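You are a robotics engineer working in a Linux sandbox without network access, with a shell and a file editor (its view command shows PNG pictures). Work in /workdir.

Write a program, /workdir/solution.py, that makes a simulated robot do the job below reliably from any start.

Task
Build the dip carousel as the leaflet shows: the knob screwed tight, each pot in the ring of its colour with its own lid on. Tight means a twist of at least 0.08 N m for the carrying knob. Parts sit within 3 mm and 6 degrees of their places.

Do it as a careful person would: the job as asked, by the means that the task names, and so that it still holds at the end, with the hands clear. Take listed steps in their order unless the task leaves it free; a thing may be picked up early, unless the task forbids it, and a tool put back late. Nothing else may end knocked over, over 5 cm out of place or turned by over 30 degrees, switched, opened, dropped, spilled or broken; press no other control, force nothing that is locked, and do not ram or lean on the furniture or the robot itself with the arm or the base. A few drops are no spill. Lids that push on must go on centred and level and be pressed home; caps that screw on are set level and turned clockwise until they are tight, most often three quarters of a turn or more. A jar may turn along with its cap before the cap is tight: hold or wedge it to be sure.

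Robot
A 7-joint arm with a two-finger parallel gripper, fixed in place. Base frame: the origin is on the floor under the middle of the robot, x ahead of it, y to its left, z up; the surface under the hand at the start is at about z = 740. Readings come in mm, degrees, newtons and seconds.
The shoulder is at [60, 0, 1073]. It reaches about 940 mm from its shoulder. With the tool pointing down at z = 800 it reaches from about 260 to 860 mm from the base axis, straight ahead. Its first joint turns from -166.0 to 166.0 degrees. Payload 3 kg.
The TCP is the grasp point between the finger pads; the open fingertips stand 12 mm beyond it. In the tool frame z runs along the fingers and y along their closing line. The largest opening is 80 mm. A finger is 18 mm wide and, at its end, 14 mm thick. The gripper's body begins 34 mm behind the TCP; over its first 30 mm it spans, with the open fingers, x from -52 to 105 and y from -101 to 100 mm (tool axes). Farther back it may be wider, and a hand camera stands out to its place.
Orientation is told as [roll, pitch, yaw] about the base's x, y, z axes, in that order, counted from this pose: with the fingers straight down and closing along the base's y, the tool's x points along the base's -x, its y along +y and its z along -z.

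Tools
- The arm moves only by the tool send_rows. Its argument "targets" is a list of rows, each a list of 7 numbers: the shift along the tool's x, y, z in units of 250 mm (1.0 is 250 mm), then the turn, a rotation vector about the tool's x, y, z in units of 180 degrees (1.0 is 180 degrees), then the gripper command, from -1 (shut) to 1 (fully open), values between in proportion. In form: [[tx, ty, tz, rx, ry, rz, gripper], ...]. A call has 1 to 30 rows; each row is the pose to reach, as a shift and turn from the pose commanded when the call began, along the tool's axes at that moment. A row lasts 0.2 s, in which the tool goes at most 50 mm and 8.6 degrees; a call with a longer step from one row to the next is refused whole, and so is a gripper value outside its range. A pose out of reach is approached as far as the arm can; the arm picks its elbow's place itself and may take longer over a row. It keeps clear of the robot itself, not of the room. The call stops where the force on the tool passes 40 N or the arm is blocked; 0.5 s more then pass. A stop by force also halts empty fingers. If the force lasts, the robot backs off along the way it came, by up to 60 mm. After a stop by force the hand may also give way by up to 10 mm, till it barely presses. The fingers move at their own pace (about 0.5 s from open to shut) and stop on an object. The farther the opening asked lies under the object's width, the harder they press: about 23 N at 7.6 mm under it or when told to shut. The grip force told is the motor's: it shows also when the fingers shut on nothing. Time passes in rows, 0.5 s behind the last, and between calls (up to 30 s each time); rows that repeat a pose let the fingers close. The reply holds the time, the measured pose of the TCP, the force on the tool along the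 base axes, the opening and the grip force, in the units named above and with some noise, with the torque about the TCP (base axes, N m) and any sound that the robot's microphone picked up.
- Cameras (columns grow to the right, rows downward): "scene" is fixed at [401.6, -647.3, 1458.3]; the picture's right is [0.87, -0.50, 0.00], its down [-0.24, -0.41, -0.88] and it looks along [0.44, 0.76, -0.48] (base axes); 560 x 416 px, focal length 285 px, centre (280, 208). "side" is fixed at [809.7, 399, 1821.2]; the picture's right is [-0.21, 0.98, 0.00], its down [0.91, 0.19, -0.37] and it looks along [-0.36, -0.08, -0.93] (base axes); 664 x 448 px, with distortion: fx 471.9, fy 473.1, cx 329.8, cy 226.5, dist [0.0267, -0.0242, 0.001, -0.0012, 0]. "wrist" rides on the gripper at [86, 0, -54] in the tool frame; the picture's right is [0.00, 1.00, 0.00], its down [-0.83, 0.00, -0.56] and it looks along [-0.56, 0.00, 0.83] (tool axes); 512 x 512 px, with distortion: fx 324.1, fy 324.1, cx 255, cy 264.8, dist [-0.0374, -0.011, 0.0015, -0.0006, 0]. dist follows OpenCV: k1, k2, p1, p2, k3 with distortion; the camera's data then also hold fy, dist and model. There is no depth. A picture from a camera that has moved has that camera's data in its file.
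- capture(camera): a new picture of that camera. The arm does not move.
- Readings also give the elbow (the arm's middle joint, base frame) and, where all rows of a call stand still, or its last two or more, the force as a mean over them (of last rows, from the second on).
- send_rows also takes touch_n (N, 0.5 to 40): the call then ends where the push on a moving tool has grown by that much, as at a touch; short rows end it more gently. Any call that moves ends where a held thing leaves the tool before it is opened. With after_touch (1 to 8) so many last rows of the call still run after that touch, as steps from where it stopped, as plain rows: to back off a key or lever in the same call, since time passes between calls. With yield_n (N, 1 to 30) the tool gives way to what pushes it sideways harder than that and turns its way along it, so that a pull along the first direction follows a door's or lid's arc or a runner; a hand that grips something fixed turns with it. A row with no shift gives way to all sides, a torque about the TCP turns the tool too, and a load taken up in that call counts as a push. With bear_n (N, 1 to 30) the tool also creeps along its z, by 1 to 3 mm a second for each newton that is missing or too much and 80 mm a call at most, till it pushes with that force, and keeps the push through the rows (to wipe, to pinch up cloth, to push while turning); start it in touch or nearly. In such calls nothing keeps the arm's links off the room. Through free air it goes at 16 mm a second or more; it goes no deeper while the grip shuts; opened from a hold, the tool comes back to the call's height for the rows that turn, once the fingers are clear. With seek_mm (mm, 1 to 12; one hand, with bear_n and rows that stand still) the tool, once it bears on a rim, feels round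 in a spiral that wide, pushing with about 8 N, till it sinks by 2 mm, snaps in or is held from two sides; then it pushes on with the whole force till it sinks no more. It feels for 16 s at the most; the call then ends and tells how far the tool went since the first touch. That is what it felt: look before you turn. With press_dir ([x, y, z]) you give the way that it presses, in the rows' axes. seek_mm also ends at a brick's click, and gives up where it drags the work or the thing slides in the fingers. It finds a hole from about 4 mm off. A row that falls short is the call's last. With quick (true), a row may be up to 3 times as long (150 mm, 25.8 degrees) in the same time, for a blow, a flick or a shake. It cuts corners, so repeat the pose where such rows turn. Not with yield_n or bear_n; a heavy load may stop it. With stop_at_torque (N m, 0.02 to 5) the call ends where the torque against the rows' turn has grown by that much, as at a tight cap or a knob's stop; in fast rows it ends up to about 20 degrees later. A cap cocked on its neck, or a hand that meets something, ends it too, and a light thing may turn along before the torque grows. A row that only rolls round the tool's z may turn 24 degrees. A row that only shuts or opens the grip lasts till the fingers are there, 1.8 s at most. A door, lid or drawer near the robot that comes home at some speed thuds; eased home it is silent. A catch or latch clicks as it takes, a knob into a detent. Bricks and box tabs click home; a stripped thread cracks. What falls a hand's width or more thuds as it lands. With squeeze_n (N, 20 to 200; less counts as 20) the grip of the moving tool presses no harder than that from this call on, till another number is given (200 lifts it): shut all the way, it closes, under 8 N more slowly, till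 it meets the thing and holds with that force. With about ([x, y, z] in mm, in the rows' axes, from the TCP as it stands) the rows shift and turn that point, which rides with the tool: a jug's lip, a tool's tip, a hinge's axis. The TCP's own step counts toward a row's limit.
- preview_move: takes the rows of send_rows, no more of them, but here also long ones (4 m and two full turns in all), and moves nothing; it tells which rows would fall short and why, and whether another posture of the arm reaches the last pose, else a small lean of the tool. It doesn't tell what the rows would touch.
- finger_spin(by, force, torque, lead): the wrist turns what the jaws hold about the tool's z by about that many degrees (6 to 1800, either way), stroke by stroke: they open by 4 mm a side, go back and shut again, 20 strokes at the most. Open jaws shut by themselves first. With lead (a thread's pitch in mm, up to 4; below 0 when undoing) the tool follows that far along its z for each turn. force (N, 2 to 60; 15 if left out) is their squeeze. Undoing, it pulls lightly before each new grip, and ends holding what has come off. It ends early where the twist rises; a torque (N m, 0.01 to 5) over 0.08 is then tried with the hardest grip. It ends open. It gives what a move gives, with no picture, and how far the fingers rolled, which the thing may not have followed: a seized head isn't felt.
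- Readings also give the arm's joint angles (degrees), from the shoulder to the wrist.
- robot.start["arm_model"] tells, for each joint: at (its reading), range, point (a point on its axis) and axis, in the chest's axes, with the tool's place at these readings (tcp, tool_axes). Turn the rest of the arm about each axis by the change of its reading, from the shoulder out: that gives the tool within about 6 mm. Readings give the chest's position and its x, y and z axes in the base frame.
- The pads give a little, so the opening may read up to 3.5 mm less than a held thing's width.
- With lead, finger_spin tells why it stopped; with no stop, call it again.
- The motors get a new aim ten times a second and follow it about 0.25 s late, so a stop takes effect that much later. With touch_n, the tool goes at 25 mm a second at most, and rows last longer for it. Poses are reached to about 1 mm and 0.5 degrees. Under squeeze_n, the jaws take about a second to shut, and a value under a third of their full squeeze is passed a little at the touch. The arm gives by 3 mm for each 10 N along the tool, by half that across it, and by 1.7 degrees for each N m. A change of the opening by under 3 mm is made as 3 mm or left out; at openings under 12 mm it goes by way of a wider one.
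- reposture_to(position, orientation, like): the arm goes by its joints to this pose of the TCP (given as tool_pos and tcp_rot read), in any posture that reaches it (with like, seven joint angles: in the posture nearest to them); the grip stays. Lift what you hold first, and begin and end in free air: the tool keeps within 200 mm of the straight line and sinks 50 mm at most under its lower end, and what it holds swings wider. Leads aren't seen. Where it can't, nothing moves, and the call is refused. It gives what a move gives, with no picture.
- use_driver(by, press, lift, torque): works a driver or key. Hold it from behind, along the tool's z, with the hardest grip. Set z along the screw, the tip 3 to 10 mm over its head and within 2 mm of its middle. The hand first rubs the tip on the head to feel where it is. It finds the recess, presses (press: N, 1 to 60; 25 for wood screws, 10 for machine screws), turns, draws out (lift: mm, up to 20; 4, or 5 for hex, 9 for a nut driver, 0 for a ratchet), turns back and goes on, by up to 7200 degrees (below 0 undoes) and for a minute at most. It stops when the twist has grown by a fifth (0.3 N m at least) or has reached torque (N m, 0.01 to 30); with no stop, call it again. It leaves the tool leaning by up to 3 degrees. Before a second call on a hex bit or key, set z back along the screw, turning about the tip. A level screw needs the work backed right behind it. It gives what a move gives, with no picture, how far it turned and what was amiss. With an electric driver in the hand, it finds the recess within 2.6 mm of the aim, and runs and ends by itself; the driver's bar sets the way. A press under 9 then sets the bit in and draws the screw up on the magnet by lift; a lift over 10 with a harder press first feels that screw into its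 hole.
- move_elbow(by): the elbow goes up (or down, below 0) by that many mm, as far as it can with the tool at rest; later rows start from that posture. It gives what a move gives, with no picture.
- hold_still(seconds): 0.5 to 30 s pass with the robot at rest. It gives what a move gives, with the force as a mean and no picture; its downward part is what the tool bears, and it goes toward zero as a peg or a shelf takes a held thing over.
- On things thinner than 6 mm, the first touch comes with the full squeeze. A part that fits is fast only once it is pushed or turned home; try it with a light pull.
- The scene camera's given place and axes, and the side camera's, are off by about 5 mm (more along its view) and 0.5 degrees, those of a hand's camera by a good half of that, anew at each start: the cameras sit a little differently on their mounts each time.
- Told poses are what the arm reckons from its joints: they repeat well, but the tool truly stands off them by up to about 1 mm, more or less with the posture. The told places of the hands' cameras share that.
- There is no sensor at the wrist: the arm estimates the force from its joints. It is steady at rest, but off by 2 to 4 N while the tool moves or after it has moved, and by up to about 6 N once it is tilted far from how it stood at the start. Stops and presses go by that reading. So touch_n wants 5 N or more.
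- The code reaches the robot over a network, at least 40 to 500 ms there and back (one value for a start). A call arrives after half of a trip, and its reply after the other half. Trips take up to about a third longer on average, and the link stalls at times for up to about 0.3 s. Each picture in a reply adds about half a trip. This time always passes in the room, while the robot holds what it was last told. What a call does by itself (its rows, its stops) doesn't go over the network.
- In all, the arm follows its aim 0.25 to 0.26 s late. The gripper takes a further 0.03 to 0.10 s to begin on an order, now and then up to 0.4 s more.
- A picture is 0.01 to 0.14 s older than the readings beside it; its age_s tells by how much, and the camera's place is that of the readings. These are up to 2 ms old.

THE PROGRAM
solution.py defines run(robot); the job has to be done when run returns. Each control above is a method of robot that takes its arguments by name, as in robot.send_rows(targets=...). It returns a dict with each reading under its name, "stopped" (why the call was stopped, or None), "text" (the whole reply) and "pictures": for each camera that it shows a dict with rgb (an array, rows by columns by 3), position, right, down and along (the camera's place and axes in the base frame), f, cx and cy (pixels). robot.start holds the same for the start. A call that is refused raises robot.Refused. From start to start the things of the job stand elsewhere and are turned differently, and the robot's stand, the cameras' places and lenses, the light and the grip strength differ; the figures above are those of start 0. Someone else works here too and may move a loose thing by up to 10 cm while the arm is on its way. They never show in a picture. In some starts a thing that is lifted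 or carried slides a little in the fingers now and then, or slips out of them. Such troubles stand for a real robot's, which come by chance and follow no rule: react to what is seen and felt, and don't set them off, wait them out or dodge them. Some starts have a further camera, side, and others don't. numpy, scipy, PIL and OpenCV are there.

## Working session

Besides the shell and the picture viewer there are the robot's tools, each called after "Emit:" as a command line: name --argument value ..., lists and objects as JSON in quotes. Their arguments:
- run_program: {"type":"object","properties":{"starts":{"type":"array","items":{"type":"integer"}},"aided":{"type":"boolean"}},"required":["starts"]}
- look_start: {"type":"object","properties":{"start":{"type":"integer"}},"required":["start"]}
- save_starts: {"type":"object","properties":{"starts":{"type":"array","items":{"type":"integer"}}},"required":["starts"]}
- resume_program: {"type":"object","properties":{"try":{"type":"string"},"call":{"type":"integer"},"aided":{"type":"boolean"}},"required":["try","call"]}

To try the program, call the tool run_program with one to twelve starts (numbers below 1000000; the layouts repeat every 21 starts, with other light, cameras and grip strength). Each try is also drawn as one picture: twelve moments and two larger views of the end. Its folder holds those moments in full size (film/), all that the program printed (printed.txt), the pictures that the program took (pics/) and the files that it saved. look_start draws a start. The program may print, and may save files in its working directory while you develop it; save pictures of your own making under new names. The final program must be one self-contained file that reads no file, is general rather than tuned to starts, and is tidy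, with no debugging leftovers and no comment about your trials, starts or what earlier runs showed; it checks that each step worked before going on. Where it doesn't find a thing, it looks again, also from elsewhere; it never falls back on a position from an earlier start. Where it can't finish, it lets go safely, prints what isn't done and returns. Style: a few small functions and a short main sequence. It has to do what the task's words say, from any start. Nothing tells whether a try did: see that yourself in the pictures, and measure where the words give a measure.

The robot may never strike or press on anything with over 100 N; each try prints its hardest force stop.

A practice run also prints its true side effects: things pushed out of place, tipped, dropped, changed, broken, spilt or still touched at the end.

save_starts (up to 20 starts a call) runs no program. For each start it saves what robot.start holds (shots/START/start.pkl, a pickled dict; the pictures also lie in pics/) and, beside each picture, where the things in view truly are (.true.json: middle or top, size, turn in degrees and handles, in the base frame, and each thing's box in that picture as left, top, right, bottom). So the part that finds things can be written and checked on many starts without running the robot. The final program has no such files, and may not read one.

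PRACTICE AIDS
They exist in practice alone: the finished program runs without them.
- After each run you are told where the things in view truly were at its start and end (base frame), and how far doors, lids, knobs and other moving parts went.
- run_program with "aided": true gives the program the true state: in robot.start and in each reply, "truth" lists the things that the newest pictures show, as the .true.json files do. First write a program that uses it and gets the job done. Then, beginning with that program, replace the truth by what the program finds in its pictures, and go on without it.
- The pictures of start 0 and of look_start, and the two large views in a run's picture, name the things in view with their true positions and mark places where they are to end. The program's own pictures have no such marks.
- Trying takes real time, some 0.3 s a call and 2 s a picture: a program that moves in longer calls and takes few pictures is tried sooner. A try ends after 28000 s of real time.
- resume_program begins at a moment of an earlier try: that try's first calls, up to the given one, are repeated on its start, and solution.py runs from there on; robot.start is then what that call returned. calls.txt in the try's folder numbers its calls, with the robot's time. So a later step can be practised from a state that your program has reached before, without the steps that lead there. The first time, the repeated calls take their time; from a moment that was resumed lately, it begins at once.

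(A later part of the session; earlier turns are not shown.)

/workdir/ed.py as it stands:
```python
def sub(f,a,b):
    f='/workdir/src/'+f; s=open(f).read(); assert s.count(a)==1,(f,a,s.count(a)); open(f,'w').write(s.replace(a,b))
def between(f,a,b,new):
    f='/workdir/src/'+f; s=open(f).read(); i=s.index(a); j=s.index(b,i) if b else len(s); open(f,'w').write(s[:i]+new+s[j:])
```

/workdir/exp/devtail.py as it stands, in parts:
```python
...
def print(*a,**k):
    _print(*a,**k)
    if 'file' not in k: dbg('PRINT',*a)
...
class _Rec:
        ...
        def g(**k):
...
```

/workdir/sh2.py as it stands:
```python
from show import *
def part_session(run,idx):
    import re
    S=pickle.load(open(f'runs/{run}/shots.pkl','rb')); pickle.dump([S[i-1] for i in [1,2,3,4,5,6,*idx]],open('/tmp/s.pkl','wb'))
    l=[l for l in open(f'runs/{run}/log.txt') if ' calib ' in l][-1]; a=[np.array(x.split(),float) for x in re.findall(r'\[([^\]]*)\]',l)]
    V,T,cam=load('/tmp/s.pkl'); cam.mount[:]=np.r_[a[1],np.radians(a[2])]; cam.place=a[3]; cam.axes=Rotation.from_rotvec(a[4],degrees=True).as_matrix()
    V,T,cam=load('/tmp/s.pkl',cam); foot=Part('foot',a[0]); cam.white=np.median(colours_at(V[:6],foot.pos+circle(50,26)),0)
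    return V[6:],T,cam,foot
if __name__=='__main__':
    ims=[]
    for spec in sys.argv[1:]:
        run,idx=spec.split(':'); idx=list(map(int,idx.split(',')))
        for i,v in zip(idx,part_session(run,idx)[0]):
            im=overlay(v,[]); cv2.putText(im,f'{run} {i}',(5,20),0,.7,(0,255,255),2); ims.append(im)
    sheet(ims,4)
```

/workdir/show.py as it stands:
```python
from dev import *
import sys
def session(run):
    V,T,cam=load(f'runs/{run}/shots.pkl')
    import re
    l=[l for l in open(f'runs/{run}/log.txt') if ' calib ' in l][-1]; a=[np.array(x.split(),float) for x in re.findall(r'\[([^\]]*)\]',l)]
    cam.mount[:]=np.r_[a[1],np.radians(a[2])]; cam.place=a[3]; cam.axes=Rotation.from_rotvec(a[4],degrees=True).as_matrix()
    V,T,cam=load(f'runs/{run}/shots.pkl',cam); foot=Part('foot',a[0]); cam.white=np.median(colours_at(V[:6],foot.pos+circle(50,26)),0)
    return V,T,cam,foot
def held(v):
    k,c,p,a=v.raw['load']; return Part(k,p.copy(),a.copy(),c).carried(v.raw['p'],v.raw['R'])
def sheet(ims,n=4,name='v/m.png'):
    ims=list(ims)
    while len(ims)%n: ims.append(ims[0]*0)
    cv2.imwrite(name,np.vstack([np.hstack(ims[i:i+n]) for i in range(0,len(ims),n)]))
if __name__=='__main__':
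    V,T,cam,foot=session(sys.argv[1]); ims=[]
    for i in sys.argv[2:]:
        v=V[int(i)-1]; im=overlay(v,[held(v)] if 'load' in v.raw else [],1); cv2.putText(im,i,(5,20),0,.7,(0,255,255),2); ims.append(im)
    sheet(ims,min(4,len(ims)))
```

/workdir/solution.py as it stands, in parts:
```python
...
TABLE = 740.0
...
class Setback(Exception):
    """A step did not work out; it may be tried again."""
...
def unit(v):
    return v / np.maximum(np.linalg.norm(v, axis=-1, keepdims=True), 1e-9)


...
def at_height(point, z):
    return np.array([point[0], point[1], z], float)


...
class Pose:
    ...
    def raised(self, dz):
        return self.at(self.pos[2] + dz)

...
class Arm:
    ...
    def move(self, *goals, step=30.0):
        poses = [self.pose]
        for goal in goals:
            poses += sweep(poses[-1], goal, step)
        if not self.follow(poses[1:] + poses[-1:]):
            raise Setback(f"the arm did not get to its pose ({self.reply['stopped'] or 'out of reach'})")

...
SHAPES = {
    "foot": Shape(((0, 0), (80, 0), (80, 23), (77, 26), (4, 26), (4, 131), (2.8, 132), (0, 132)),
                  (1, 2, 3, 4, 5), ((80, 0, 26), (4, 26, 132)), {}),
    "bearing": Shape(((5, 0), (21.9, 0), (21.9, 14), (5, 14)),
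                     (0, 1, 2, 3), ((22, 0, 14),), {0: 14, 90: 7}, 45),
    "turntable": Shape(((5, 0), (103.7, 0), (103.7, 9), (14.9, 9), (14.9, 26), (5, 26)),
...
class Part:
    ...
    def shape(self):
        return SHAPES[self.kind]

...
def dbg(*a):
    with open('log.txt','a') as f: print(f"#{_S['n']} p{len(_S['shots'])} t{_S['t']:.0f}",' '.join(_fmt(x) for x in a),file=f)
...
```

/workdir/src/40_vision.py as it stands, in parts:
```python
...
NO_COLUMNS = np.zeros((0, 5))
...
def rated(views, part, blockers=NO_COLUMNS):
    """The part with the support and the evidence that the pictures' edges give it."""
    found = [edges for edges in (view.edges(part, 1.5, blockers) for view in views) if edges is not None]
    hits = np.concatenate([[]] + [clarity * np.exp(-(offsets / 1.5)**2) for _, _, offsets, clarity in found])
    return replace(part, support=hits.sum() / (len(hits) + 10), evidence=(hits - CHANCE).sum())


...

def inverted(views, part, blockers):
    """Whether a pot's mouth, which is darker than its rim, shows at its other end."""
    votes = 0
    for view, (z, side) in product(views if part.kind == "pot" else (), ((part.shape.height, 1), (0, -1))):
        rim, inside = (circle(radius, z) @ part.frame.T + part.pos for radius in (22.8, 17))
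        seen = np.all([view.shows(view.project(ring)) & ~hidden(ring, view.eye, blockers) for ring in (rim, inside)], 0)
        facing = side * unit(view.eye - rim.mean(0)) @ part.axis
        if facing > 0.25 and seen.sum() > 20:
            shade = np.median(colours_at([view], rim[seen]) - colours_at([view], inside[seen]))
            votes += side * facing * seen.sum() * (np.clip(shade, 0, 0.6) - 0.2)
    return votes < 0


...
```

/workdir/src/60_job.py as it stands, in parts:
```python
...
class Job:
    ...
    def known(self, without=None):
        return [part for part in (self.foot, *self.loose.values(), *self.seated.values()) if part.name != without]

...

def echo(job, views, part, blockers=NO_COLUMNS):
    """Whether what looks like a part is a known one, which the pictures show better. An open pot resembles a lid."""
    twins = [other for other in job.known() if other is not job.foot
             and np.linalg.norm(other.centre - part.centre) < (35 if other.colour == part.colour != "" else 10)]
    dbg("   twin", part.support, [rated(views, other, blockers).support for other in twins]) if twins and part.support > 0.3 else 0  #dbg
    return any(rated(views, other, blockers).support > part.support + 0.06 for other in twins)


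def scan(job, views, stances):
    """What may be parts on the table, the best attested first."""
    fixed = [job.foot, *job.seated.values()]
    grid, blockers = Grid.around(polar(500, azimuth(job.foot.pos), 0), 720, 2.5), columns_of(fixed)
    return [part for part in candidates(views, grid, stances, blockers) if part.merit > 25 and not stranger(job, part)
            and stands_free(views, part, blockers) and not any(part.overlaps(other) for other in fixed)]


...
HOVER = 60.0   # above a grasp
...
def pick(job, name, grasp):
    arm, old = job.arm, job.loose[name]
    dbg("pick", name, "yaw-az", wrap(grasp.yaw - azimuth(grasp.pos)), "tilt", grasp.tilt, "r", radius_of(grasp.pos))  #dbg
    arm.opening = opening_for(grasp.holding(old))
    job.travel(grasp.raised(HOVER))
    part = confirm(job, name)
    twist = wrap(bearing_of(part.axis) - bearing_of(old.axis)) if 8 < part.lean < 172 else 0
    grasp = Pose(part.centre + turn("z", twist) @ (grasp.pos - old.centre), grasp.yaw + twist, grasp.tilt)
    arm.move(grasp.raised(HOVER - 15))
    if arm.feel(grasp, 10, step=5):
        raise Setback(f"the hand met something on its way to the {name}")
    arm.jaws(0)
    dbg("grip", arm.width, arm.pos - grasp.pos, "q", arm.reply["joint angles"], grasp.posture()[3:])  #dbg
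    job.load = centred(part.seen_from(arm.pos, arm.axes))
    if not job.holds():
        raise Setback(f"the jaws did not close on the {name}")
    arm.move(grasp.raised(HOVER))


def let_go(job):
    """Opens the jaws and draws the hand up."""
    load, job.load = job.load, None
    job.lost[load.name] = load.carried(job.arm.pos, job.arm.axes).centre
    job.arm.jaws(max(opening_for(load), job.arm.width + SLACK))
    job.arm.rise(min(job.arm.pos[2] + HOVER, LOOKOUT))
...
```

```bash
cd /workdir && python - <<'E'
from ed import *
sub('40_vision.py','''def inverted(views, part, blockers):
    """Whether a pot's mouth, which is darker than its rim, shows at its other end."""''','''def mouth_amiss(views, part, blockers):
    """Whether the part is a pot whose mouth, which is darker than its rim, is covered or shows at its other end."""''')
import re
for f in ('40_vision.py','60_job.py'):
    s=open('src/'+f).read().replace('inverted(views','mouth_amiss(views'); open('src/'+f,'w').write(s)
between('60_job.py','def echo(job','def scan(job','''def echo(job, views, part, blockers=NO_COLUMNS):
    """Whether what looks like a part is a known one, which the pictures show better. An open pot resembles a lid."""
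    twins = [other for other in job.known() if other is not job.foot
             and np.linalg.norm(other.centre - part.centre) < (35 if other.colour == part.colour != "" else 10)]
    dbg("   twin", part.support, [rated(views, other, blockers).support for other in twins]) if twins and part.support > 0.3 else 0  #dbg
    return any(rated(views, other, blockers).support > part.support + 0.06
               or (other.kind == "pot" and part.lean < 12 and not mouth_amiss(views, other, blockers))
               for other in twins)


''')
sub('60_job.py','''    dbg("PRINT inverted", name) if mouth_amiss(views, part, above) else 0  #dbg
''','')
sub('60_job.py','''        raise Setback(f"the jaws did not close on the {name}")
    arm.move(grasp.raised(HOVER))
''','''        raise Setback(f"the jaws did not close on the {name}")
    away = at_height(part.centre - job.foot.pos, 0)
    tucked = SHAPES["turntable"].radius + part.shape.radius + 3 - np.linalg.norm(away)
    if tucked > 0 and "turntable" in job.seated and part.bottom < TABLE + 20:
        grasp = replace(grasp, pos=grasp.pos + tucked * unit(away))
        dbg("PRINT tucked", tucked)  #dbg
        arm.move(grasp.raised(2))
    arm.move(grasp.raised(HOVER))
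''')
E
grep -n "mouth_amiss" src/*.py | cut -c1-170; ./mkdrop.sh 11 0.6 1.0; tail -22 solution.py | head -3
```

```text
src/40_vision.py:225:def mouth_amiss(views, part, blockers):
src/40_vision.py:361:    flipped = [part.turned(np.pi * part.frame[:, 0], part.centre) for part in found if mouth_amiss(views, part, blockers)]
src/40_vision.py:362:    return best_attested(part for part in found + fitted(flipped, 4) if not mouth_amiss(views, part, blockers))
src/60_job.py:137:               or (other.kind == "pot" and part.lean < 12 and not mouth_amiss(views, other, blockers))
src/60_job.py:211:    if part.support < CLEAR or not looks_like(views, part, name, blockers) or mouth_amiss(views, part, blockers):
src/60_job.py:285:    return not echo(job, views, part, above) and not mouth_amiss(views, part, above) and accept(job, part)
SEED=11; DROPS={n:(0.6,1.0) for n in ORDER if any(k in n for k in '''a e i o'''.split())}

# ---- dev only: drop tests. DROPS: name -> list of (share of the carry, extra height)
```

Emit:
run_program --starts '[85,87,92]' --aided true

```text
start 85: the program ran to its end; ended at 3855 s after 1573 calls; force stops 0; side effects: none; picture: runs/027_start85/film.png
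truly, at the start (base frame, mm): bearing ring middle [411.0, 555.0, 747.0], turned 94.0 degrees; carousel turntable middle [602.0, 700.0, 753.0], turned -170.0 degrees; spacer tube middle [450.0, 323.0, 765.0], turned -60.0 degrees; garnish dish middle [415.0, 705.0, 747.0], turned -97.0 degrees; red dip pot middle [661.0, -46.0, 762.0], turned -156.0 degrees; red pot lid middle [490.0, 260.0, 755.0], turned 82.0 degrees; yellow dip pot middle [707.0, 68.0, 762.0], turned -126.0 degrees; yellow pot lid middle [447.0, 442.0, 755.0], turned -171.0 degrees; green dip pot middle [690.0, 261.0, 762.0], turned -71.0 degrees; green pot lid middle [393.0, 230.0, 755.0], turned 56.0 degrees; blue dip pot middle [569.0, 136.0, 762.0], turned -178.0 degrees; blue pot lid middle [457.0, 109.0, 755.0], turned 74.0 degrees; purple dip pot middle [698.0, 153.0, 762.0], turned 21.0 degrees; purple pot lid middle [470.0, 15.0, 755.0], turned 35.0 degrees; carrying knob middle [628.0, 196.0, 756.0], turned 175.0 degrees; marble carousel foot middle [600.0, 390.0, 806.0], turned -90.0 degrees
truly, at the end (base frame, mm): bearing ring middle [599.0, 390.0, 773.0], turned 38.0 degrees; carousel turntable middle [600.0, 390.0, 793.0], turned 101.0 degrees; spacer tube middle [600.0, 390.0, 831.0], turned 29.0 degrees; garnish dish middle [600.0, 390.0, 863.0], turned 113.0 degrees; red dip pot middle [668.0, 404.0, 812.0], turned 100.0 degrees; red pot lid middle [667.0, 404.0, 842.0], turned -114.0 degrees; yellow dip pot middle [608.0, 460.0, 812.0], turned 86.0 degrees; yellow pot lid middle [552.0, 465.0, 808.0], turned 120.0 degrees; green dip pot middle [536.0, 418.0, 812.0], turned -16.0 degrees; green pot lid middle [393.0, 230.0, 755.0], turned 56.0 degrees; blue dip pot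 middle [553.0, 338.0, 812.0], turned 174.0 degrees; blue pot lid middle [457.0, 109.0, 755.0], turned 74.0 degrees; purple dip pot middle [635.0, 329.0, 812.0], turned 95.0 degrees; purple pot lid middle [470.0, 15.0, 755.0], turned 35.0 degrees; carrying knob middle [600.0, 390.0, 881.0], turned -44.0 degrees; carousel leaflet middle [861.0, 378.0, 873.0], turned -85.0 degrees
test drop bearing
test drop turntable
the turntable lies askew in the jaws
test drop spacer
the jaws did not close on the spacer
the jaws did not close on the spacer
test drop dish
test drop knob
test drop red pot
test drop yellow pot
test drop green pot
test drop blue pot
test drop purple pot
test drop red lid
test drop yellow lid
the yellow lid is not where it was
the yellow lid was not found
the yellow lid is not where it was
the arm did not get to its pose (out of reach)
the arm did not get to its pose (out of reach)
the arm did not get to its pose (out of reach)
the arm did not get to its pose (out of reach)
the arm did not get to its pose (out of reach)
the arm did not get to its pose (out of reach)
the yellow lid was not found
the yellow lid was not found
the yellow lid was not found
the yellow lid was not found
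Not done: yellow lid, green lid, blue lid, purple lid.

start 87: the program ran to its end; ended at 2788 s after 1128 calls; force stops 0; side effects: none; picture: runs/027_start87/film.png
truly, at the start (base frame, mm): bearing ring middle [437.0, 440.0, 747.0], turned -70.0 degrees; carousel turntable middle [652.0, 546.0, 753.0], turned -47.0 degrees; spacer tube middle [457.0, 736.0, 765.0], turned -105.0 degrees; garnish dish middle [410.0, 562.0, 747.0], turned 59.0 degrees; red dip pot middle [713.0, -31.0, 762.0], turned 23.0 degrees; red pot lid middle [605.0, -104.0, 755.0], turned 130.0 degrees; yellow dip pot middle [839.0, -48.0, 762.0], turned -69.0 degrees; yellow pot lid middle [485.0, 271.0, 755.0], turned -36.0 degrees; green dip pot middle [727.0, 162.0, 762.0], turned -112.0 degrees; green pot lid middle [507.0, 164.0, 755.0], turned -123.0 degrees; blue dip pot middle [627.0, 142.0, 762.0], turned -177.0 degrees; blue pot lid middle [439.0, 63.0, 755.0], turned 44.0 degrees; purple dip pot middle [759.0, 73.0, 762.0], turned 57.0 degrees; purple pot lid middle [614.0, 18.0, 755.0], turned 17.0 degrees; carrying knob middle [495.0, 354.0, 756.0], turned -38.0 degrees; marble carousel foot middle [650.0, 290.0, 806.0], turned -90.0 degrees
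truly, at the end (base frame, mm): bearing ring middle [650.0, 290.0, 773.0], turned -85.0 degrees; carousel turntable middle [650.0, 290.0, 793.0], turned -89.0 degrees; spacer tube middle [650.0, 290.0, 831.0], turned 11.0 degrees; garnish dish middle [651.0, 290.0, 863.0], turned -48.0 degrees; red dip pot middle [713.0, -31.0, 762.0], turned 23.0 degrees; red pot lid middle [605.0, -104.0, 755.0], turned 130.0 degrees; yellow dip pot middle [839.0, -48.0, 762.0], turned -69.0 degrees; yellow pot lid middle [485.0, 271.0, 755.0], turned -36.0 degrees; green dip pot middle [727.0, 162.0, 762.0], turned -112.0 degrees; green pot lid middle [507.0, 164.0, 755.0], turned -123.0 degrees; blue dip pot middle [627.0, 142.0, 762.0], turned -177.0 degrees; blue pot lid middle [439.0, 63.0, 755.0], turned 44.0 degrees; purple dip pot middle [759.0, 73.0, 762.0], turned 57.0 degrees; purple pot lid middle [614.0, 18.0, 755.0], turned 17.0 degrees; carrying knob middle [541.0, 324.0, 759.0], turned -139.0 degrees; marble carousel foot middle [650.0, 290.0, 806.0], turned -90.0 degrees
test drop bearing
test drop turntable
test drop spacer
the spacer was not found
the spacer was not found
the spacer was not found
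the spacer was not found
test drop dish
test drop knob
the knob is not where it was
the knob is not where it was
the knob is not where it was
the knob is not where it was
the knob is not where it was
the knob is not where it was
the knob is not where it was
the knob is not where it was
the knob is not where it was
Not done: knob, red pot, yellow pot, green pot, blue pot, purple pot, red lid, yellow lid, green lid, blue lid, purple lid.

start 92: the program ran to its end; ended at 3326 s after 1387 calls; force stops 0; side effects: none; picture: runs/027_start92/film.png
truly, at the start (base frame, mm): bearing ring middle [458.0, 487.0, 747.0], turned -66.0 degrees; carousel turntable middle [666.0, 608.0, 753.0], turned -49.0 degrees; spacer tube middle [511.0, 227.0, 765.0], turned 179.0 degrees; garnish dish middle [438.0, 710.0, 747.0], turned -21.0 degrees; red dip pot middle [781.0, 100.0, 762.0], turned -18.0 degrees; red pot lid middle [489.0, 110.0, 755.0], turned -118.0 degrees; yellow dip pot middle [745.0, 208.0, 762.0], turned 124.0 degrees; yellow pot lid middle [471.0, 346.0, 755.0], turned -63.0 degrees; green dip pot middle [944.0, 40.0, 762.0], turned -13.0 degrees; green pot lid middle [394.0, 194.0, 755.0], turned -132.0 degrees; blue dip pot middle [670.0, -10.0, 762.0], turned 21.0 degrees; blue pot lid middle [476.0, -15.0, 755.0], turned -135.0 degrees; purple dip pot middle [585.0, 27.0, 762.0], turned -6.0 degrees; purple pot lid middle [696.0, 97.0, 755.0], turned 74.0 degrees; carrying knob middle [479.0, 418.0, 756.0], turned 167.0 degrees
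truly, at the end (base frame, mm): bearing ring middle [650.0, 340.0, 773.0], turned -147.0 degrees; carousel turntable middle [650.0, 340.0, 793.0], turned -7.0 degrees; spacer tube middle [650.0, 340.0, 831.0], turned -138.0 degrees; garnish dish middle [650.0, 340.0, 863.0], turned -72.0 degrees; red dip pot middle [641.0, 271.0, 812.0], turned -133.0 degrees; red pot lid middle [489.0, 110.0, 755.0], turned -118.0 degrees; yellow dip pot middle [712.0, 311.0, 812.0], turned -124.0 degrees; yellow pot lid middle [468.0, 346.0, 755.0], turned -64.0 degrees; green dip pot middle [698.0, 391.0, 812.0], turned -50.0 degrees; green pot lid middle [394.0, 194.0, 755.0], turned -132.0 degrees; blue dip pot middle [715.0, 737.0, 764.0], turned 57.0 degrees; blue pot lid middle [476.0, -15.0, 755.0], turned -135.0 degrees; purple dip pot middle [585.0, 27.0, 762.0], turned -6.0 degrees; purple pot lid middle [696.0, 97.0, 755.0], turned 74.0 degrees; carrying knob middle [650.0, 340.0, 881.0], turned -104.0 degrees; marble carousel foot middle [650.0, 340.0, 806.0], turned -90.0 degrees
test drop bearing
test drop turntable
test drop spacer
the spacer was not found
there is no room to take the spacer
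test drop dish
test drop knob
test drop red pot
test drop yellow pot
test drop green pot
test drop blue pot
there is no room to take the blue pot
there is no room to take the blue pot
there is no room to take the blue pot
there is no room to take the blue pot
there is no room to take the blue pot
there is no room to take the blue pot
there is no room to take the blue pot
there is no room to take the blue pot
there is no room to take the blue pot
Not done: blue pot, purple pot, red lid, yellow lid, green lid, blue lid, purple lid.
```

```bash
cd /workdir; grep -A60 "DROP yellow lid" runs/027_start85/log.txt | grep -v "rings\|twin" | awk '!(/found/ && c++%4)' | cut -c1-210 | head -36; echo; grep -A45 "DROP knob" runs/027_start87/log.txt | grep -v "rings\|twin\|survey" | awk '!(/ found knob/ && c++%4)'| cut -c1-200 | head -20; echo;  grep -A14 "DROP blue pot" runs/027_start92/log.txt | grep -v "rings\|twin\|survey" | cut -c1-200
```

```text
#1028 p354 t2581 DROP yellow lid [-20.67 68.83 119.80]
#1028 p354 t2581 PRINT test drop yellow lid
#1028 p354 t2581    state [579.40 458.90 873.30] 20.90 [32.90 38.90 10.10 92.50 -8.40 49.40 -25.20] T[565, 454, 815] y142 t59
#1035 p356 t2597 inspect yellow lid 0.39 [-1.01 1.28 -0.10] 2.66 T[565, 454, 815] y142 t59
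#1072 p374 t2654 survey blue lid:0.53*128 purple lid:0.57*123 green lid:0.53*106 missing {'yellow lid'}
#1073 p374 t2663 unwind [37.70 4.00 49.20 114.10 -2.40 88.20 2.30] [94.20 468.20 1100.10]
#1074 p374 t2666 unwound [84.40 -18.20 1.40 134.00 0.30 64.00 -45.30] [92.50 448.70 1099.60]
#1083 p378 t2690    found yellow lid [614.20 450.44 813.02] lean 141.96 sup 0.40 ev 49.80 False T[565, 454, 815] y142 t59
#1083 p378 t2690 costs yellow lid inf True
#1083 p378 t2690 pick yellow lid yaw-az 81.89 tilt 10 r 714.78
#1085 p379 t2718 confirm yellow lid 0.21 [8.68 -4.96 0.00] [57.88 -8.52 -1.98]
#1085 p379 t2718 PRINT the yellow lid is not where it was
#1085 p379 t2718    state [611.50 453.80 878.20] 64.10 [41.60 42.70 -0.20 84.00 -11.70 55.50 -72.90] T[565, 454, 815] y142 t59
#1090 p381 t2730 inspect yellow lid 0.35 [-0.98 1.42 -0.58] 2.48 T[565, 454, 815] y142 t59
#1100 p385 t2748 unwind [49.00 -26.70 -45.30 138.20 -19.60 67.80 16.30] [479.70 -1.70 1099.70]
#1101 p385 t2750 unwound [-0.10 -18.00 -0.10 133.60 -0.10 64.50 -44.80] [510.40 -1.80 1100.00]
#1129 p399 t2790 survey blue lid:0.58*143 green lid:0.55*130 purple lid:0.56*115 missing {'yellow lid'}
#1130 p399 t2800 unwind [45.40 4.00 49.50 114.20 -2.30 88.00 2.10] [28.50 468.30 1100.90]
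#1131 p399 t2802 unwound [91.80 -18.10 2.00 133.70 0.50 64.50 -45.50] [29.60 448.70 1099.80]

#618 p238 t1480 DROP knob [-19.63 11.99 173.49]
#618 p238 t1480 PRINT test drop knob
#618 p238 t1480    state [629.70 302.00 922.90] 37.80 [2.10 32.80 21.10 99.00 25.20 60.30 -116.90] T[541, 324, 759] y-139 t180
#625 p240 t1493 inspect knob 0.13 [-0.63 -0.75 -4.35] 3.33 T[541, 324, 759] y-139 t180
#637 p245 t1514 unwind [19.50 25.90 -46.50 91.90 17.60 80.40 -11.50] [647.30 -200.00 1099.90]
#638 p245 t1516 unwound [-18.70 -18.20 -0.10 133.90 -0.10 64.20 -44.90] [485.90 -145.30 1099.90]
#665 p258 t1569 unwind [28.80 4.00 48.50 114.10 -2.30 88.30 2.40] [171.50 455.90 1100.70]
#666 p258 t1571 unwound [74.80 -18.30 1.40 134.00 0.40 64.10 -45.40] [167.10 436.80 1100.10]
#675 p262 t1596    found knob [540.20 324.66 757.39] lean 6.29 sup 0.38 ev 47.14 False T[541, 324, 759] y-139 t180
#675 p262 t1596 costs knob 36.45 False
#675 p262 t1596 pick knob yaw-az -53.97 tilt -5 r 579.19
#678 p263 t1620 confirm knob 0.19 [2.64 0.83 0.00] [1.84 1.49 -1.61]
#678 p263 t1620 PRINT the knob is not where it was
#678 p263 t1620    state [541.10 323.60 826.90] 45.80 [50.70 27.70 -15.60 122.80 6.40 27.80 51.10] T[541, 324, 759] y-139 t180
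#683 p265 t1633 inspect knob 0.14 [-0.47 -0.78 -4.38] 3.73 T[541, 324, 759] y-139 t180
#729 p287 t1726    found knob [541.35 323.22 758.32] lean 179.01 sup 0.67 ev 147.86 False T[541, 324, 759] y-139 t180
#729 p287 t1726 costs knob inf True
#729 p287 t1726 pick knob yaw-az 125.63 tilt 50 r 576.21
#730 p287 t1758 unwind [-6.30 33.00 45.10 103.70 -28.30 55.20 -157.80] [597.90 353.70 1100.40]
#731 p287 t1762 unwound [32.20 -18.00 1.10 133.70 0.20 64.30 -45.10] [436.00 247.40 1099.50]

#884 p313 t2232 DROP blue pot [-53.81 46.62 111.50]
#884 p313 t2232 PRINT test drop blue pot
#884 p313 t2232    state [596.50 386.90 869.50] 54.60 [13.70 36.70 24.80 100.70 -19.70 47.20 -102.30] T[531, 450, 764] y-123 t90
#891 p315 t2246 inspect blue pot 0.20 [-0.37 0.16 1.08] 2.06 T[715, 737, 764] y57 t90
#921 p329 t2292 unwind [1.20 3.90 -50.10 114.30 2.20 88.00 -2.10] [374.00 -349.20 1100.50]
#922 p329 t2294 unwound [-48.80 -18.30 0.70 133.90 0.30 64.20 -45.20] [360.90 -334.20 1100.10]
#931 p333 t2316 unwind [10.20 5.90 63.60 114.00 -4.10 88.40 4.10] [204.80 446.80 1100.80]
#932 p333 t2319 unwound [70.00 -18.00 2.00 133.70 0.40 64.30 -45.20] [198.80 428.40 1099.90]
#949 p341 t2370    found blue pot [714.36 738.14 762.89] lean 90.06 sup 0.54 ev 82.01 False T[715, 737, 764] y57 t90
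#949 p341 t2370    found blue pot [714.31 738.14 762.93] lean 90.02 sup 0.54 ev 81.84 False T[715, 737, 764] y57 t90
#949 p341 t2370    found blue pot [714.30 738.14 762.93] lean 90.00 sup 0.54 ev 81.74 False T[715, 737, 764] y57 t90
#949 p341 t2370    found blue pot [714.30 738.14 762.93] lean 90.03 sup 0.54 ev 81.73 False T[715, 737, 764] y57 t90
#949 p341 t2370 costs blue pot inf False
```

```bash
cd /workdir && grep -A200 "#729 p287" runs/027_start87/log.txt | grep "confirm\|pick\| found" | awk '!(/ found/ && c++%4)' | cut -c1-140 | head -24; grep -A200 "#1090 p381" runs/027_start85/log.txt | grep "confirm\|pick\| found\|state" | cut -c1-160 | head -24;  python sh2.py 027_start85:375,376,377,378 027_start87:286,287,288,289
```

```text
#729 p287 t1726    found knob [541.35 323.22 758.32] lean 179.02 sup 0.67 ev 147.99 False T[541, 324, 759] y-139 t180
#729 p287 t1726 pick knob yaw-az 125.63 tilt 50 r 576.21
#734 p288 t1769 confirm knob 0.67 [0.43 0.02 0.00] [0.78 -0.76 0.55]
#789 p312 t1884    found knob [541.41 323.16 758.46] lean 178.78 sup 0.66 ev 143.04 False T[541, 324, 759] y-139 t180
#789 p312 t1884 pick knob yaw-az 125.60 tilt 55 r 575.97
#791 p313 t1915 confirm knob 0.67 [0.30 0.17 0.00] [0.70 -0.67 0.55]
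#846 p337 t2028    found knob [540.24 324.71 757.36] lean 6.06 sup 0.39 ev 48.26 False T[541, 324, 759] y-139 t180
#846 p337 t2028 pick knob yaw-az -53.97 tilt 0 r 579.43
#849 p338 t2056 confirm knob 0.22 [1.98 0.35 0.00] [1.21 1.06 -1.64]
#900 p362 t2160    found knob [541.31 323.17 758.32] lean 178.84 sup 0.68 ev 149.42 False T[541, 324, 759] y-139 t180
#900 p362 t2160 pick knob yaw-az 125.63 tilt 50 r 576.15
#902 p363 t2195 confirm knob 0.66 [0.45 0.22 0.00] [0.76 -0.62 0.55]
#953 p387 t2300    found knob [541.33 323.18 758.62] lean 178.82 sup 0.67 ev 147.81 False T[541, 324, 759] y-139 t180
#953 p387 t2300 pick knob yaw-az 125.63 tilt 50 r 576.18
#955 p388 t2335 confirm knob 0.67 [0.06 0.20 0.00] [0.40 -0.62 0.55]
#1010 p412 t2450    found knob [539.44 323.25 757.29] lean 5.66 sup 0.37 ev 42.23 False T[541, 324, 759] y-139 t180
#1010 p412 t2450 pick knob yaw-az -53.94 tilt 0 r 578.96
#1013 p413 t2479 confirm knob 0.22 [1.41 0.32 0.00] [-0.07 -0.10 -1.75]
#1064 p437 t2585    found knob [541.33 323.33 758.35] lean 178.85 sup 0.66 ev 145.64 False T[541, 324, 759] y-139 t180
#1064 p437 t2585 pick knob yaw-az 125.62 tilt 50 r 576.26
#1069 p438 t2628 confirm knob 0.68 [0.30 -0.11 0.00] [0.63 -0.77 0.55]
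#1124 p462 t2744    found knob [541.68 323.07 743.35] lean 1.12 sup 0.49 ev 65.61 False T[541, 324, 759] y-139 t180
#1124 p462 t2744 pick knob yaw-az -54.24 tilt -5 r 577.08
#1127 p463 t2785 confirm knob 0.21 [-8.79 5.81 0.00] [-8.03 4.80 0.55]
#1140 p403 t2827 PRINT the yellow lid was not found
#1140 p403 t2827    state [668.20 486.70 940.00] 79.90 [29.30 54.00 17.00 56.60 -14.40 71.20 -169.70] T[565, 454, 815] y142 t59
#1195 p427 t2954    found yellow lid [613.37 453.89 817.25] lean 145.71 sup 0.42 ev 63.13 False T[565, 454, 815] y142 t59
#1195 p427 t2954    found yellow lid [613.68 452.77 816.51] lean 142.83 sup 0.41 ev 58.24 False T[565, 454, 815] y142 t59
#1195 p427 t2954    found yellow lid [610.72 452.91 816.67] lean 150.43 sup 0.41 ev 57.45 False T[565, 454, 815] y142 t59
#1195 p427 t2954    found yellow lid [610.23 452.76 817.53] lean 147.40 sup 0.40 ev 55.78 False T[565, 454, 815] y142 t59
#1195 p427 t2954 pick yellow lid yaw-az -87.03 tilt -15 r 715.18
#1199 p428 t2985 confirm yellow lid 0.30 [-0.02 -0.23 0.00] [48.35 -0.34 2.25]
#1199 p428 t2985    state [607.70 460.20 883.80] 64.10 [62.40 44.50 -24.70 86.10 2.60 52.40 89.70] T[565, 454, 815] y142 t59
#1250 p452 t3085    found yellow lid [608.82 458.61 824.56] lean 173.50 sup 0.44 ev 114.41 False T[565, 454, 815] y142 t59
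#1250 p452 t3085    found yellow lid [535.40 417.95 835.85] lean 7.99 sup 0.36 ev 43.37 False T[565, 454, 815] y142 t59
#1250 p452 t3085    found yellow lid [667.48 405.34 842.60] lean 2.29 sup 0.43 ev 42.91 False T[565, 454, 815] y142 t59
#1250 p452 t3085 pick yellow lid yaw-az 70.11 tilt 40 r 714.41
#1253 p453 t3121 confirm yellow lid 0.54 [-0.39 0.37 0.00] [43.43 4.98 9.56]
#1260 p453 t3139    state [637.20 98.50 784.10] 47.20 [-7.70 34.70 15.90 119.30 -14.10 25.90 -42.00] T[562, 458, 813] y123 t45
#1261 p453 t3146    state [637.30 97.10 808.70] 47.20 [-16.60 33.60 25.10 118.20 -20.30 32.90 -77.80] T[562, 458, 813] y123 t45
#1263 p453 t3154    state [614.10 40.60 782.10] 47.20 [-13.70 31.70 15.80 125.70 -14.80 22.40 -46.90] T[562, 458, 813] y123 t45
#1264 p453 t3162    state [640.20 73.00 811.10] 47.20 [-1.70 29.80 8.30 121.00 -7.30 27.20 -7.90] T[562, 458, 813] y123 t45
#1266 p453 t3172    state [617.10 40.00 780.60] 47.20 [-20.00 33.90 21.80 123.00 -19.70 27.20 -84.30] T[562, 458, 813] y123 t45
#1267 p453 t3179    state [676.50 49.40 812.70] 47.20 [-10.50 34.60 14.70 112.70 -11.50 32.50 -48.70] T[562, 458, 813] y123 t45
#1345 p485 t3353    found yellow pot [682.38 166.66 761.90] lean 0.30 sup 0.69 ev 325.72 False T[682, 167, 762] y26 t0
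#1345 p485 t3353    found yellow pot [682.36 166.65 761.91] lean 0.27 sup 0.69 ev 323.51 False T[682, 167, 762] y26 t0
#1345 p485 t3353    found yellow pot [682.36 166.68 761.90] lean 0.23 sup 0.69 ev 323.29 False T[682, 167, 762] y26 t0
#1345 p485 t3353    found yellow pot [682.37 166.67 761.90] lean 0.27 sup 0.69 ev 323.27 False T[682, 167, 762] y26 t0
```

View /workdir/v/m.png

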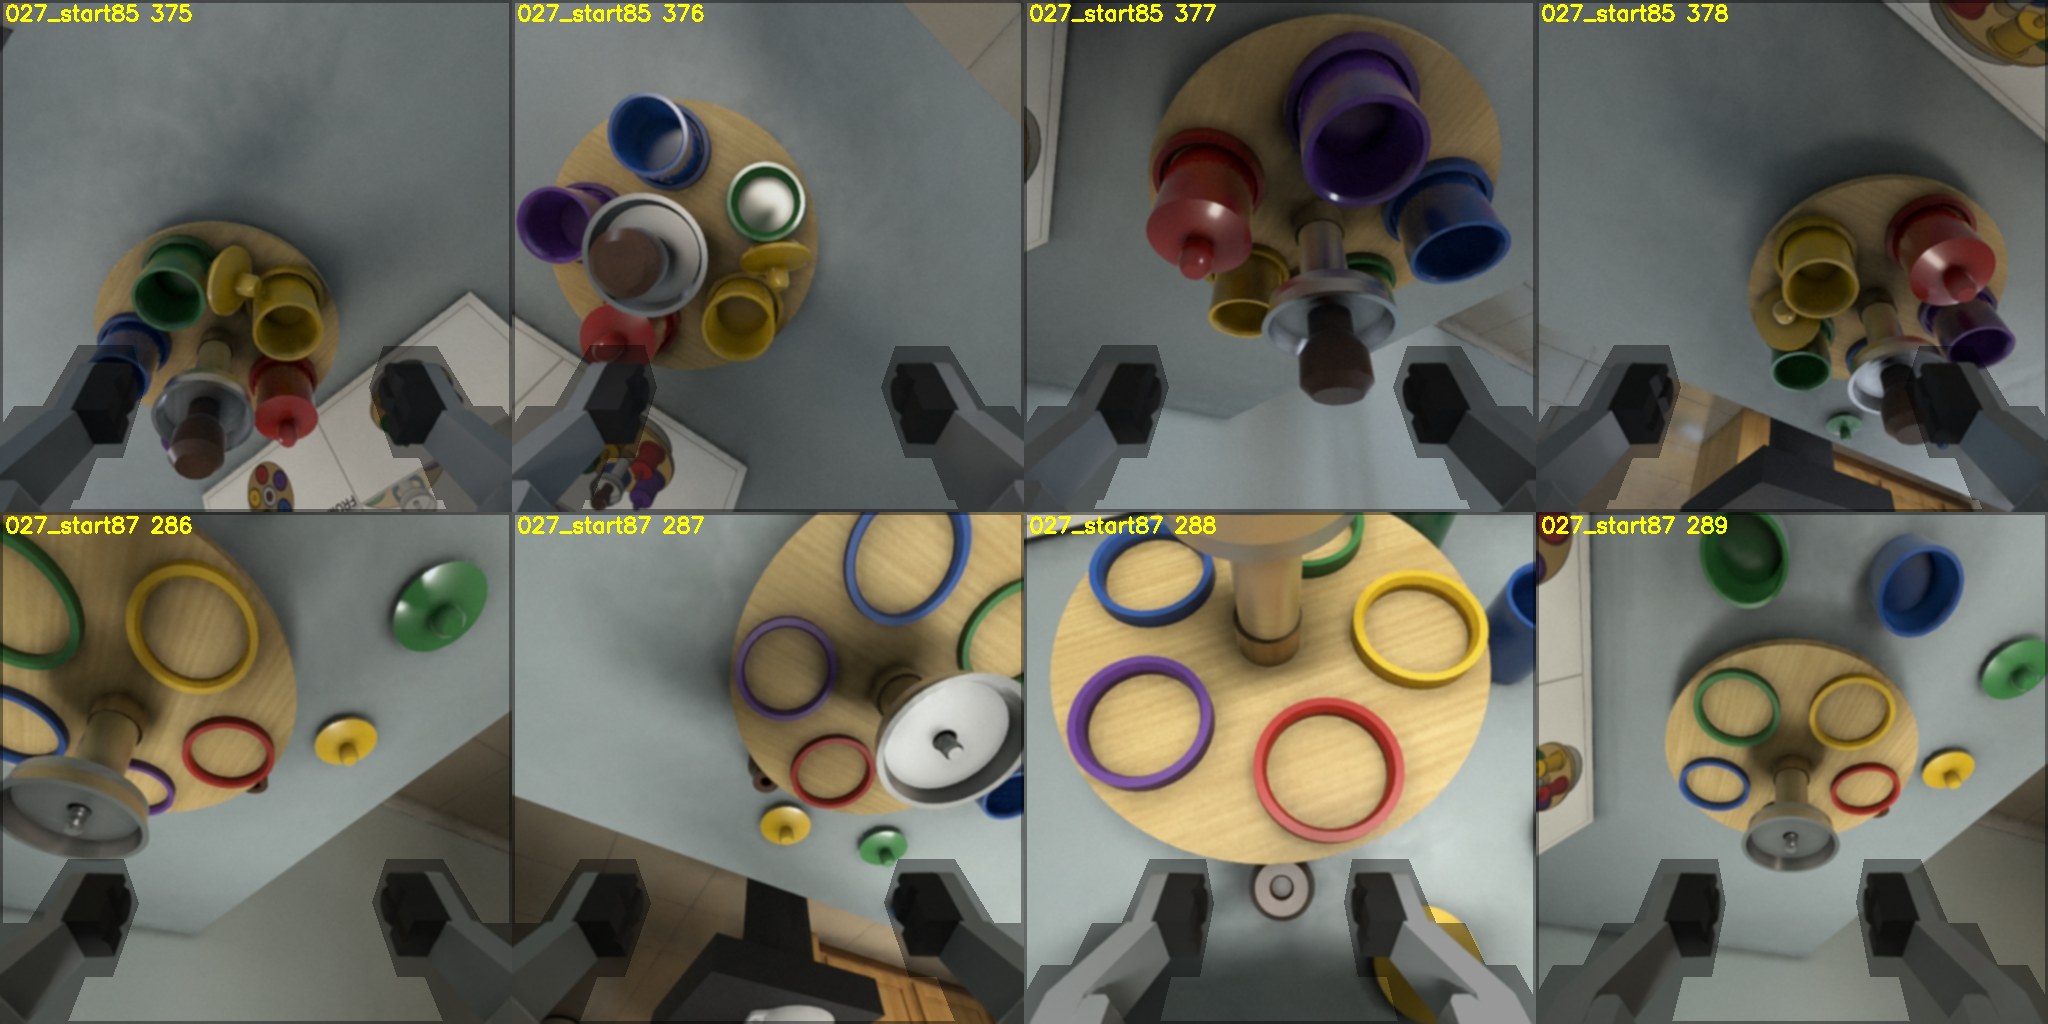

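```bash
cd /workdir && python - <<'E'
import glob,re,numpy as np
n=0
for f in sorted(glob.glob('runs/0*/log.txt')):
    L=open(f).read().split('\n'); n+=1
    foot=None
    for i,l in enumerate(L):
        if ' calib ' in l: foot=np.array(re.findall(r'\[([^\]]*)\]',l)[0].split(),float)
        if 'STOP' in l and 'left the tool' in l and not any('DROP' in x for x in L[i:i+3]):
            pos=np.array(re.findall(r'\[([^\]]*)\]',l)[-1].split(),float)
            pk=[x for x in L[:i] if ' pick ' in x][-1]; g=[x for x in L[:i] if ' grip ' in x][-1]
            t0=int(re.search(r' t(\d+)',g)[1]); t1=int(re.search(r' t(\d+)',l)[1])
            nxt=[re.search(r'T\[.*',x)[0] for x in L[i:i+8] if 'T[' in x]
            print(f[5:-8],' '.join(pk.split()[4:6]),'dt',t1-t0,'calls',int(l.split()[0][1:])-int(g.split()[0][1:]),'z',pos[2],'from foot',np.linalg.norm((pos-foot)[:2]).round(),nxt[-1:] )
print(n)
E
```

```text
016_start42 bearing yaw-az dt 4 calls 2 z 907.7 from foot 421.0 ['T[463, 721, 747] y87 t0']
016_start42 green pot dt 1 calls 1 z 839.9 from foot 316.0 ['T[430, 558, 762] y173 t0']
018_start45 turntable yaw-az dt 4 calls 2 z 916.8 from foot 1.0 ['T[655, 476, 753] y6 t0']
020_start65 spacer yaw-az dt 1 calls 1 z 842.3 from foot 244.0 ['T[157, 338, 765] y-43 t0']
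020_start68 turntable yaw-az dt 1 calls 1 z 825.6 from foot 254.0 ['T[730, 492, 753] y147 t0']
021_start65 bearing yaw-az dt 2 calls 1 z 814.1 from foot 242.0 ['T[382, 144, 762] y-107 t90']
026_start89 red pot dt 1 calls 1 z 840.4 from foot 278.0 ['T[780, -39, 762] y-111 t0']
026_start89 blue pot dt 5 calls 2 z 840.4 from foot 225.0 ['T[793, -23, 762] y81 t0']
026_start89 purple pot dt 2 calls 1 z 840.1 from foot 356.0 ['T[592, -71, 762] y-152 t0']
026_start89 blue lid dt 5 calls 2 z 843.0 from foot 162.0 ['T[642, 93, 755] y27 t0']
026_start89 purple lid dt 5 calls 2 z 903.1 from foot 114.0 ['T[769, 120, 755] y-79 t0']
49
```

```bash
cd /workdir && for r in 85 87 92; do echo == $r; sed -n '/DROP spacer/,/costs dish/p' runs/027_start$r/log.txt | grep -v "rings\|twin\|unw\|survey\|PRINT test" | awk '!(/ found spacer/ && p==$1){print} / found spacer/{p=$1}' | cut -c1-170 | head -24; done; sed -n '/DROP turntable/,/costs spacer/p' runs/027_start85/log.txt | grep -v "rings\|twin\|unw\|survey\|PRINT test" | awk '!(/ found / && p==$1){print} / found /{p=$1}' | cut -c1-190
```

```text
== 85
#243 p87 t577 DROP spacer [-0.36 -0.09 177.10]
#243 p87 t577    state [599.70 390.00 933.90] 32.00 [9.70 32.30 30.30 98.80 -19.40 54.10 -32.40] T[552, 361, 808] y-2 t105
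#251 p89 t595 inspect spacer 0.18 [-0.84 -0.11 -2.47] 0.43 T[552, 361, 808] y-2 t105
#299 p111 t690    found spacer [554.47 359.06 810.94] lean 82.28 sup 0.35 ev 52.62 False T[552, 361, 808] y-2 t105
#299 p111 t690 costs spacer 196.06 True
#299 p111 t690 pick spacer yaw-az 147.92 tilt 0 r 611.08
#301 p112 t717 confirm spacer 0.45 [-1.51 0.75 0.00] [0.96 -1.20 2.94]
#304 p112 t723 grip 54.00 [0.24 0.10 0.06] q [0.90 40.60 36.10 111.40 -36.90 40.10 -124.10] [33.51 -147.80]
#304 p112 t723 PRINT the jaws did not close on the spacer
#304 p112 t723    state [553.20 359.90 811.00] 54.00 [0.90 40.60 36.10 111.40 -36.90 40.10 -124.10] T[552, 359, 808] y-2 t105
#311 p114 t738 inspect spacer 0.19 [-1.06 -0.21 -2.34] 0.45 T[552, 359, 808] y-2 t104
#357 p136 t829    found spacer [552.86 359.38 808.48] lean 76.35 sup 0.61 ev 145.70 False T[552, 359, 808] y-2 t104
#357 p136 t829 costs spacer 200.31 True
#357 p136 t829 pick spacer yaw-az -37.72 tilt 0 r 609.97
#360 p137 t858 confirm spacer 0.76 [-0.34 0.25 0.00] [0.52 0.62 0.48]
#363 p137 t864 grip 53.60 [0.08 0.08 -0.08] q [30.20 33.00 5.90 113.60 -6.00 33.50 42.70] [33.61 38.46]
#363 p137 t864 PRINT the jaws did not close on the spacer
#363 p137 t864    state [552.60 359.70 812.40] 53.60 [30.20 33.00 5.90 113.60 -6.00 33.50 42.70] T[552, 359, 808] y-2 t104
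#370 p139 t878 inspect spacer 0.19 [-0.84 -0.24 -2.47] 0.24 T[552, 359, 808] y-2 t104
#418 p161 t975    found spacer [552.80 359.37 808.38] lean 76.41 sup 0.60 ev 143.61 False T[552, 359, 808] y-2 t104
#418 p161 t975 costs spacer inf True
#418 p161 t975 pick spacer yaw-az 51.18 tilt -20 r 616.92
#421 p162 t1000 confirm spacer 0.57 [-0.50 -0.08 0.00] [0.30 0.29 0.38]
#424 p162 t1006 grip 25.20 [0.08 0.15 0.11] q [24.80 32.20 11.90 119.00 29.90 19.80 -81.40] [23.30 -86.09]
== 87
#223 p83 t531 DROP spacer [-1.03 -0.57 177.00]
#223 p83 t531    state [648.30 289.00 933.80] 32.60 [18.20 22.00 7.50 115.50 18.90 27.30 -50.80] T[636, 350, 807] y-148 t100
#230 p85 t547 inspect spacer 0.14 [-0.83 -0.50 -2.56] 0.48 T[636, 350, 807] y-147 t100
#276 p107 t644 PRINT the spacer was not found
#276 p107 t644    state [708.60 312.50 940.30] 79.60 [-5.50 46.70 43.20 81.20 -33.10 65.00 -158.90] T[636, 350, 807] y-147 t100
#281 p109 t670 inspect spacer 0.14 [-0.67 -0.69 -2.83] 0.92 T[636, 350, 807] y-147 t100
#327 p131 t768 PRINT the spacer was not found
#327 p131 t768    state [741.10 324.80 989.30] 79.60 [5.70 48.00 32.40 64.70 -24.30 73.90 -165.40] T[636, 350, 807] y-147 t100
#332 p133 t795 inspect spacer 0.14 [-0.39 -0.50 -2.92] 0.45 T[636, 350, 807] y-147 t100
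#382 p155 t900 PRINT the spacer was not found
#382 p155 t900    state [764.40 333.00 1039.70] 79.60 [18.70 53.50 15.40 42.20 -12.40 85.50 -172.10] T[636, 350, 807] y-147 t100
#387 p157 t927 inspect spacer 0.15 [-0.92 -0.21 -2.89] 1.17 T[636, 350, 807] y-147 t100
#437 p179 t1033 PRINT the spacer was not found
#437 p179 t1033    state [752.40 324.60 1089.30] 79.60 [19.20 49.50 13.80 41.60 -10.60 89.90 -172.60] T[636, 350, 807] y-147 t100
#443 p181 t1060 inspect spacer 0.15 [-0.30 -0.46 -3.24] 0.83 T[636, 350, 807] y-147 t100
#494 p203 t1166    found spacer [636.00 349.31 805.78] lean 79.58 sup 0.53 ev 104.19 False T[636, 350, 807] y-147 t100
#494 p203 t1166 costs spacer 192.07 True
#494 p203 t1166 pick spacer yaw-az 92.09 tilt 0 r 673.99
#497 p204 t1191 confirm spacer 0.61 [-0.19 0.44 0.00] [-0.18 -0.25 -1.22]
#500 p204 t1196 grip 24.80 [0.20 -0.42 -0.04] q [30.30 41.60 -0.20 97.30 0.30 41.10 -92.30] [41.09 -91.88]
#504 p204 t1210 parked [543.92 491.53 752.90] 90.00 -10.52 [-0.15 0.87 -1.12]
#506 p204 t1212 costs spacer 23.50 False
#506 p204 t1212 pick spacer yaw-az 133.77 tilt 45 r 680.71
#509 p205 t1222 confirm spacer 0.53 [-0.79 0.23 0.00] [0.13 -1.24 0.90]
== 92
#224 p83 t515 DROP spacer [0.25 -0.03 176.90]
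#224 p83 t515    state [650.20 340.60 934.50] 31.70 [33.70 31.40 -4.40 94.60 2.70 54.40 -51.60] T[612, 300, 803] y132 t90
#231 p85 t529 inspect spacer 0.20 [-1.16 -0.51 -2.09] 2.37 T[612, 300, 803] y132 t90
#281 p107 t632 PRINT the spacer was not found
#281 p107 t632    state [709.50 367.70 940.00] 79.50 [17.90 45.00 17.00 72.50 -13.40 64.50 -168.80] T[612, 300, 803] y132 t90
#286 p109 t655 inspect spacer 0.20 [-0.86 -0.63 -2.44] 1.67 T[612, 300, 803] y132 t90
#336 p131 t760    found spacer [611.44 299.64 798.06] lean 89.74 sup 0.40 ev 43.70 False T[612, 300, 803] y132 t90
#336 p131 t760 costs spacer inf False
#336 p131 t760 PRINT there is no room to take the spacer
#336 p131 t760    state [739.60 382.10 990.10] 79.50 [23.50 51.70 11.20 52.20 -9.20 76.60 -172.40] T[612, 300, 803] y132 t90
#341 p133 t792 inspect spacer 0.19 [-0.85 -0.83 -2.11] 1.48 T[612, 300, 803] y132 t90
#391 p155 t894    found spacer [611.69 300.21 802.78] lean 89.41 sup 0.48 ev 80.69 False T[612, 300, 803] y132 t90
#391 p155 t894 costs spacer 84.83 False
#391 p155 t894 pick spacer yaw-az 14.58 tilt -35 r 611.05
#394 p156 t917 confirm spacer 0.43 [0.31 0.19 0.00] [-0.00 0.40 -0.22]
#397 p156 t922 grip 24.50 [0.02 -0.06 0.45] q [-13.50 48.70 52.10 122.30 58.70 -24.60 -90.40] [14.62 -70.67]
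#401 p157 t932    load spacer still 0.46 moved 0.61 [-0.38 0.03 -3.73] 6.84 TRUE [0.00 0.19 -0.01] 1
#404 p157 t940 down spacer [0 0] yaw-az 89.09 tilt 54.41 above end -0.05 [0.50 -0.30 10.20] q [61.20 52.40 -24.00 84.30 -37.30 66.80 -54.80] [78.12 -52.80] T[650, 341, 83
#411 p159 t956 inspect spacer 0.57 [-0.64 0.20 0.08] 0.19 T[649, 341, 831] y-136 t0
#411 p159 t956 costs dish 7.22 False
#143 p54 t319 DROP turntable [5.23 27.32 162.90]
#143 p54 t319    state [605.20 417.40 916.00] 35.60 [67.40 51.00 -28.80 74.50 -19.20 78.50 -59.30] T[614, 472, 818] y90 t42
#150 p56 t334 inspect turntable 0.10 [-0.86 -1.12 0.84] 1.67 T[614, 472, 818] y90 t42
#199 p78 t427    found turntable [614.84 472.36 818.99] lean 41.92 sup 0.54 ev 239.74 False T[614, 472, 818] y90 t42
#199 p78 t427 costs turntable 17.92 False
#199 p78 t427 pick turntable yaw-az 37.98 tilt 10 r 735.61
#202 p79 t447 confirm turntable 0.55 [-0.41 0.38 0.00] [0.43 0.74 0.99]
#205 p79 t453 grip 29.50 [-0.01 0.02 0.38] q [33.50 57.20 13.80 65.50 -19.00 67.60 -27.80] [66.07 -33.15]
#208 p80 t459    load turntable still 0.17 moved 0.27 [-7.02 -0.00 1.41] 3.34 TRUE [-1.24 -0.11 2.99] 12
#208 p80 t459 PRINT the turntable lies askew in the jaws
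#208 p80 t459    state [599.90 389.40 918.40] 28.40 [-0.80 29.60 37.10 119.20 13.60 11.90 -53.80] T[601, 392, 903] y70 t12
#211 p80 t485 parked [523.94 570.67 753.00] 0.00 -31.92 [0.44 -0.29 1.29]
#218 p82 t500 costs turntable 8.19 False
#218 p82 t500 pick turntable yaw-az 49.11 tilt 0 r 735.46
#221 p83 t511 confirm turntable 0.47 [-1.37 2.02 0.00] [-0.44 1.69 0.00]
#224 p83 t518 grip 29.50 [0.34 0.21 -0.40] q [33.30 61.40 24.60 74.10 -28.30 50.50 -35.50] [46.96 -48.93]
#227 p84 t524    load turntable still 0.50 moved 0.50 [-0.01 0.21 -0.19] 0.12 TRUE [1.39 -0.83 -0.50] 0
#229 p84 t547 down turntable [0 0] yaw-az -5.84 tilt 0.00 above end 0.30 [0.30 -1.20 -0.30] q [21.70 38.40 15.80 99.60 -14.30 44.00 14.90] [48.06 5.84] T[600, 390, 833] y96 t2
#236 p86 t562    foot [-1.46 2.37 0.00] 0.48 0.45
#236 p86 t562 inspect turntable 0.57 [0.36 0.58 -0.19] 0.84 T[600, 390, 793] y101 t0
#236 p86 t562 costs spacer 1.58 False
```

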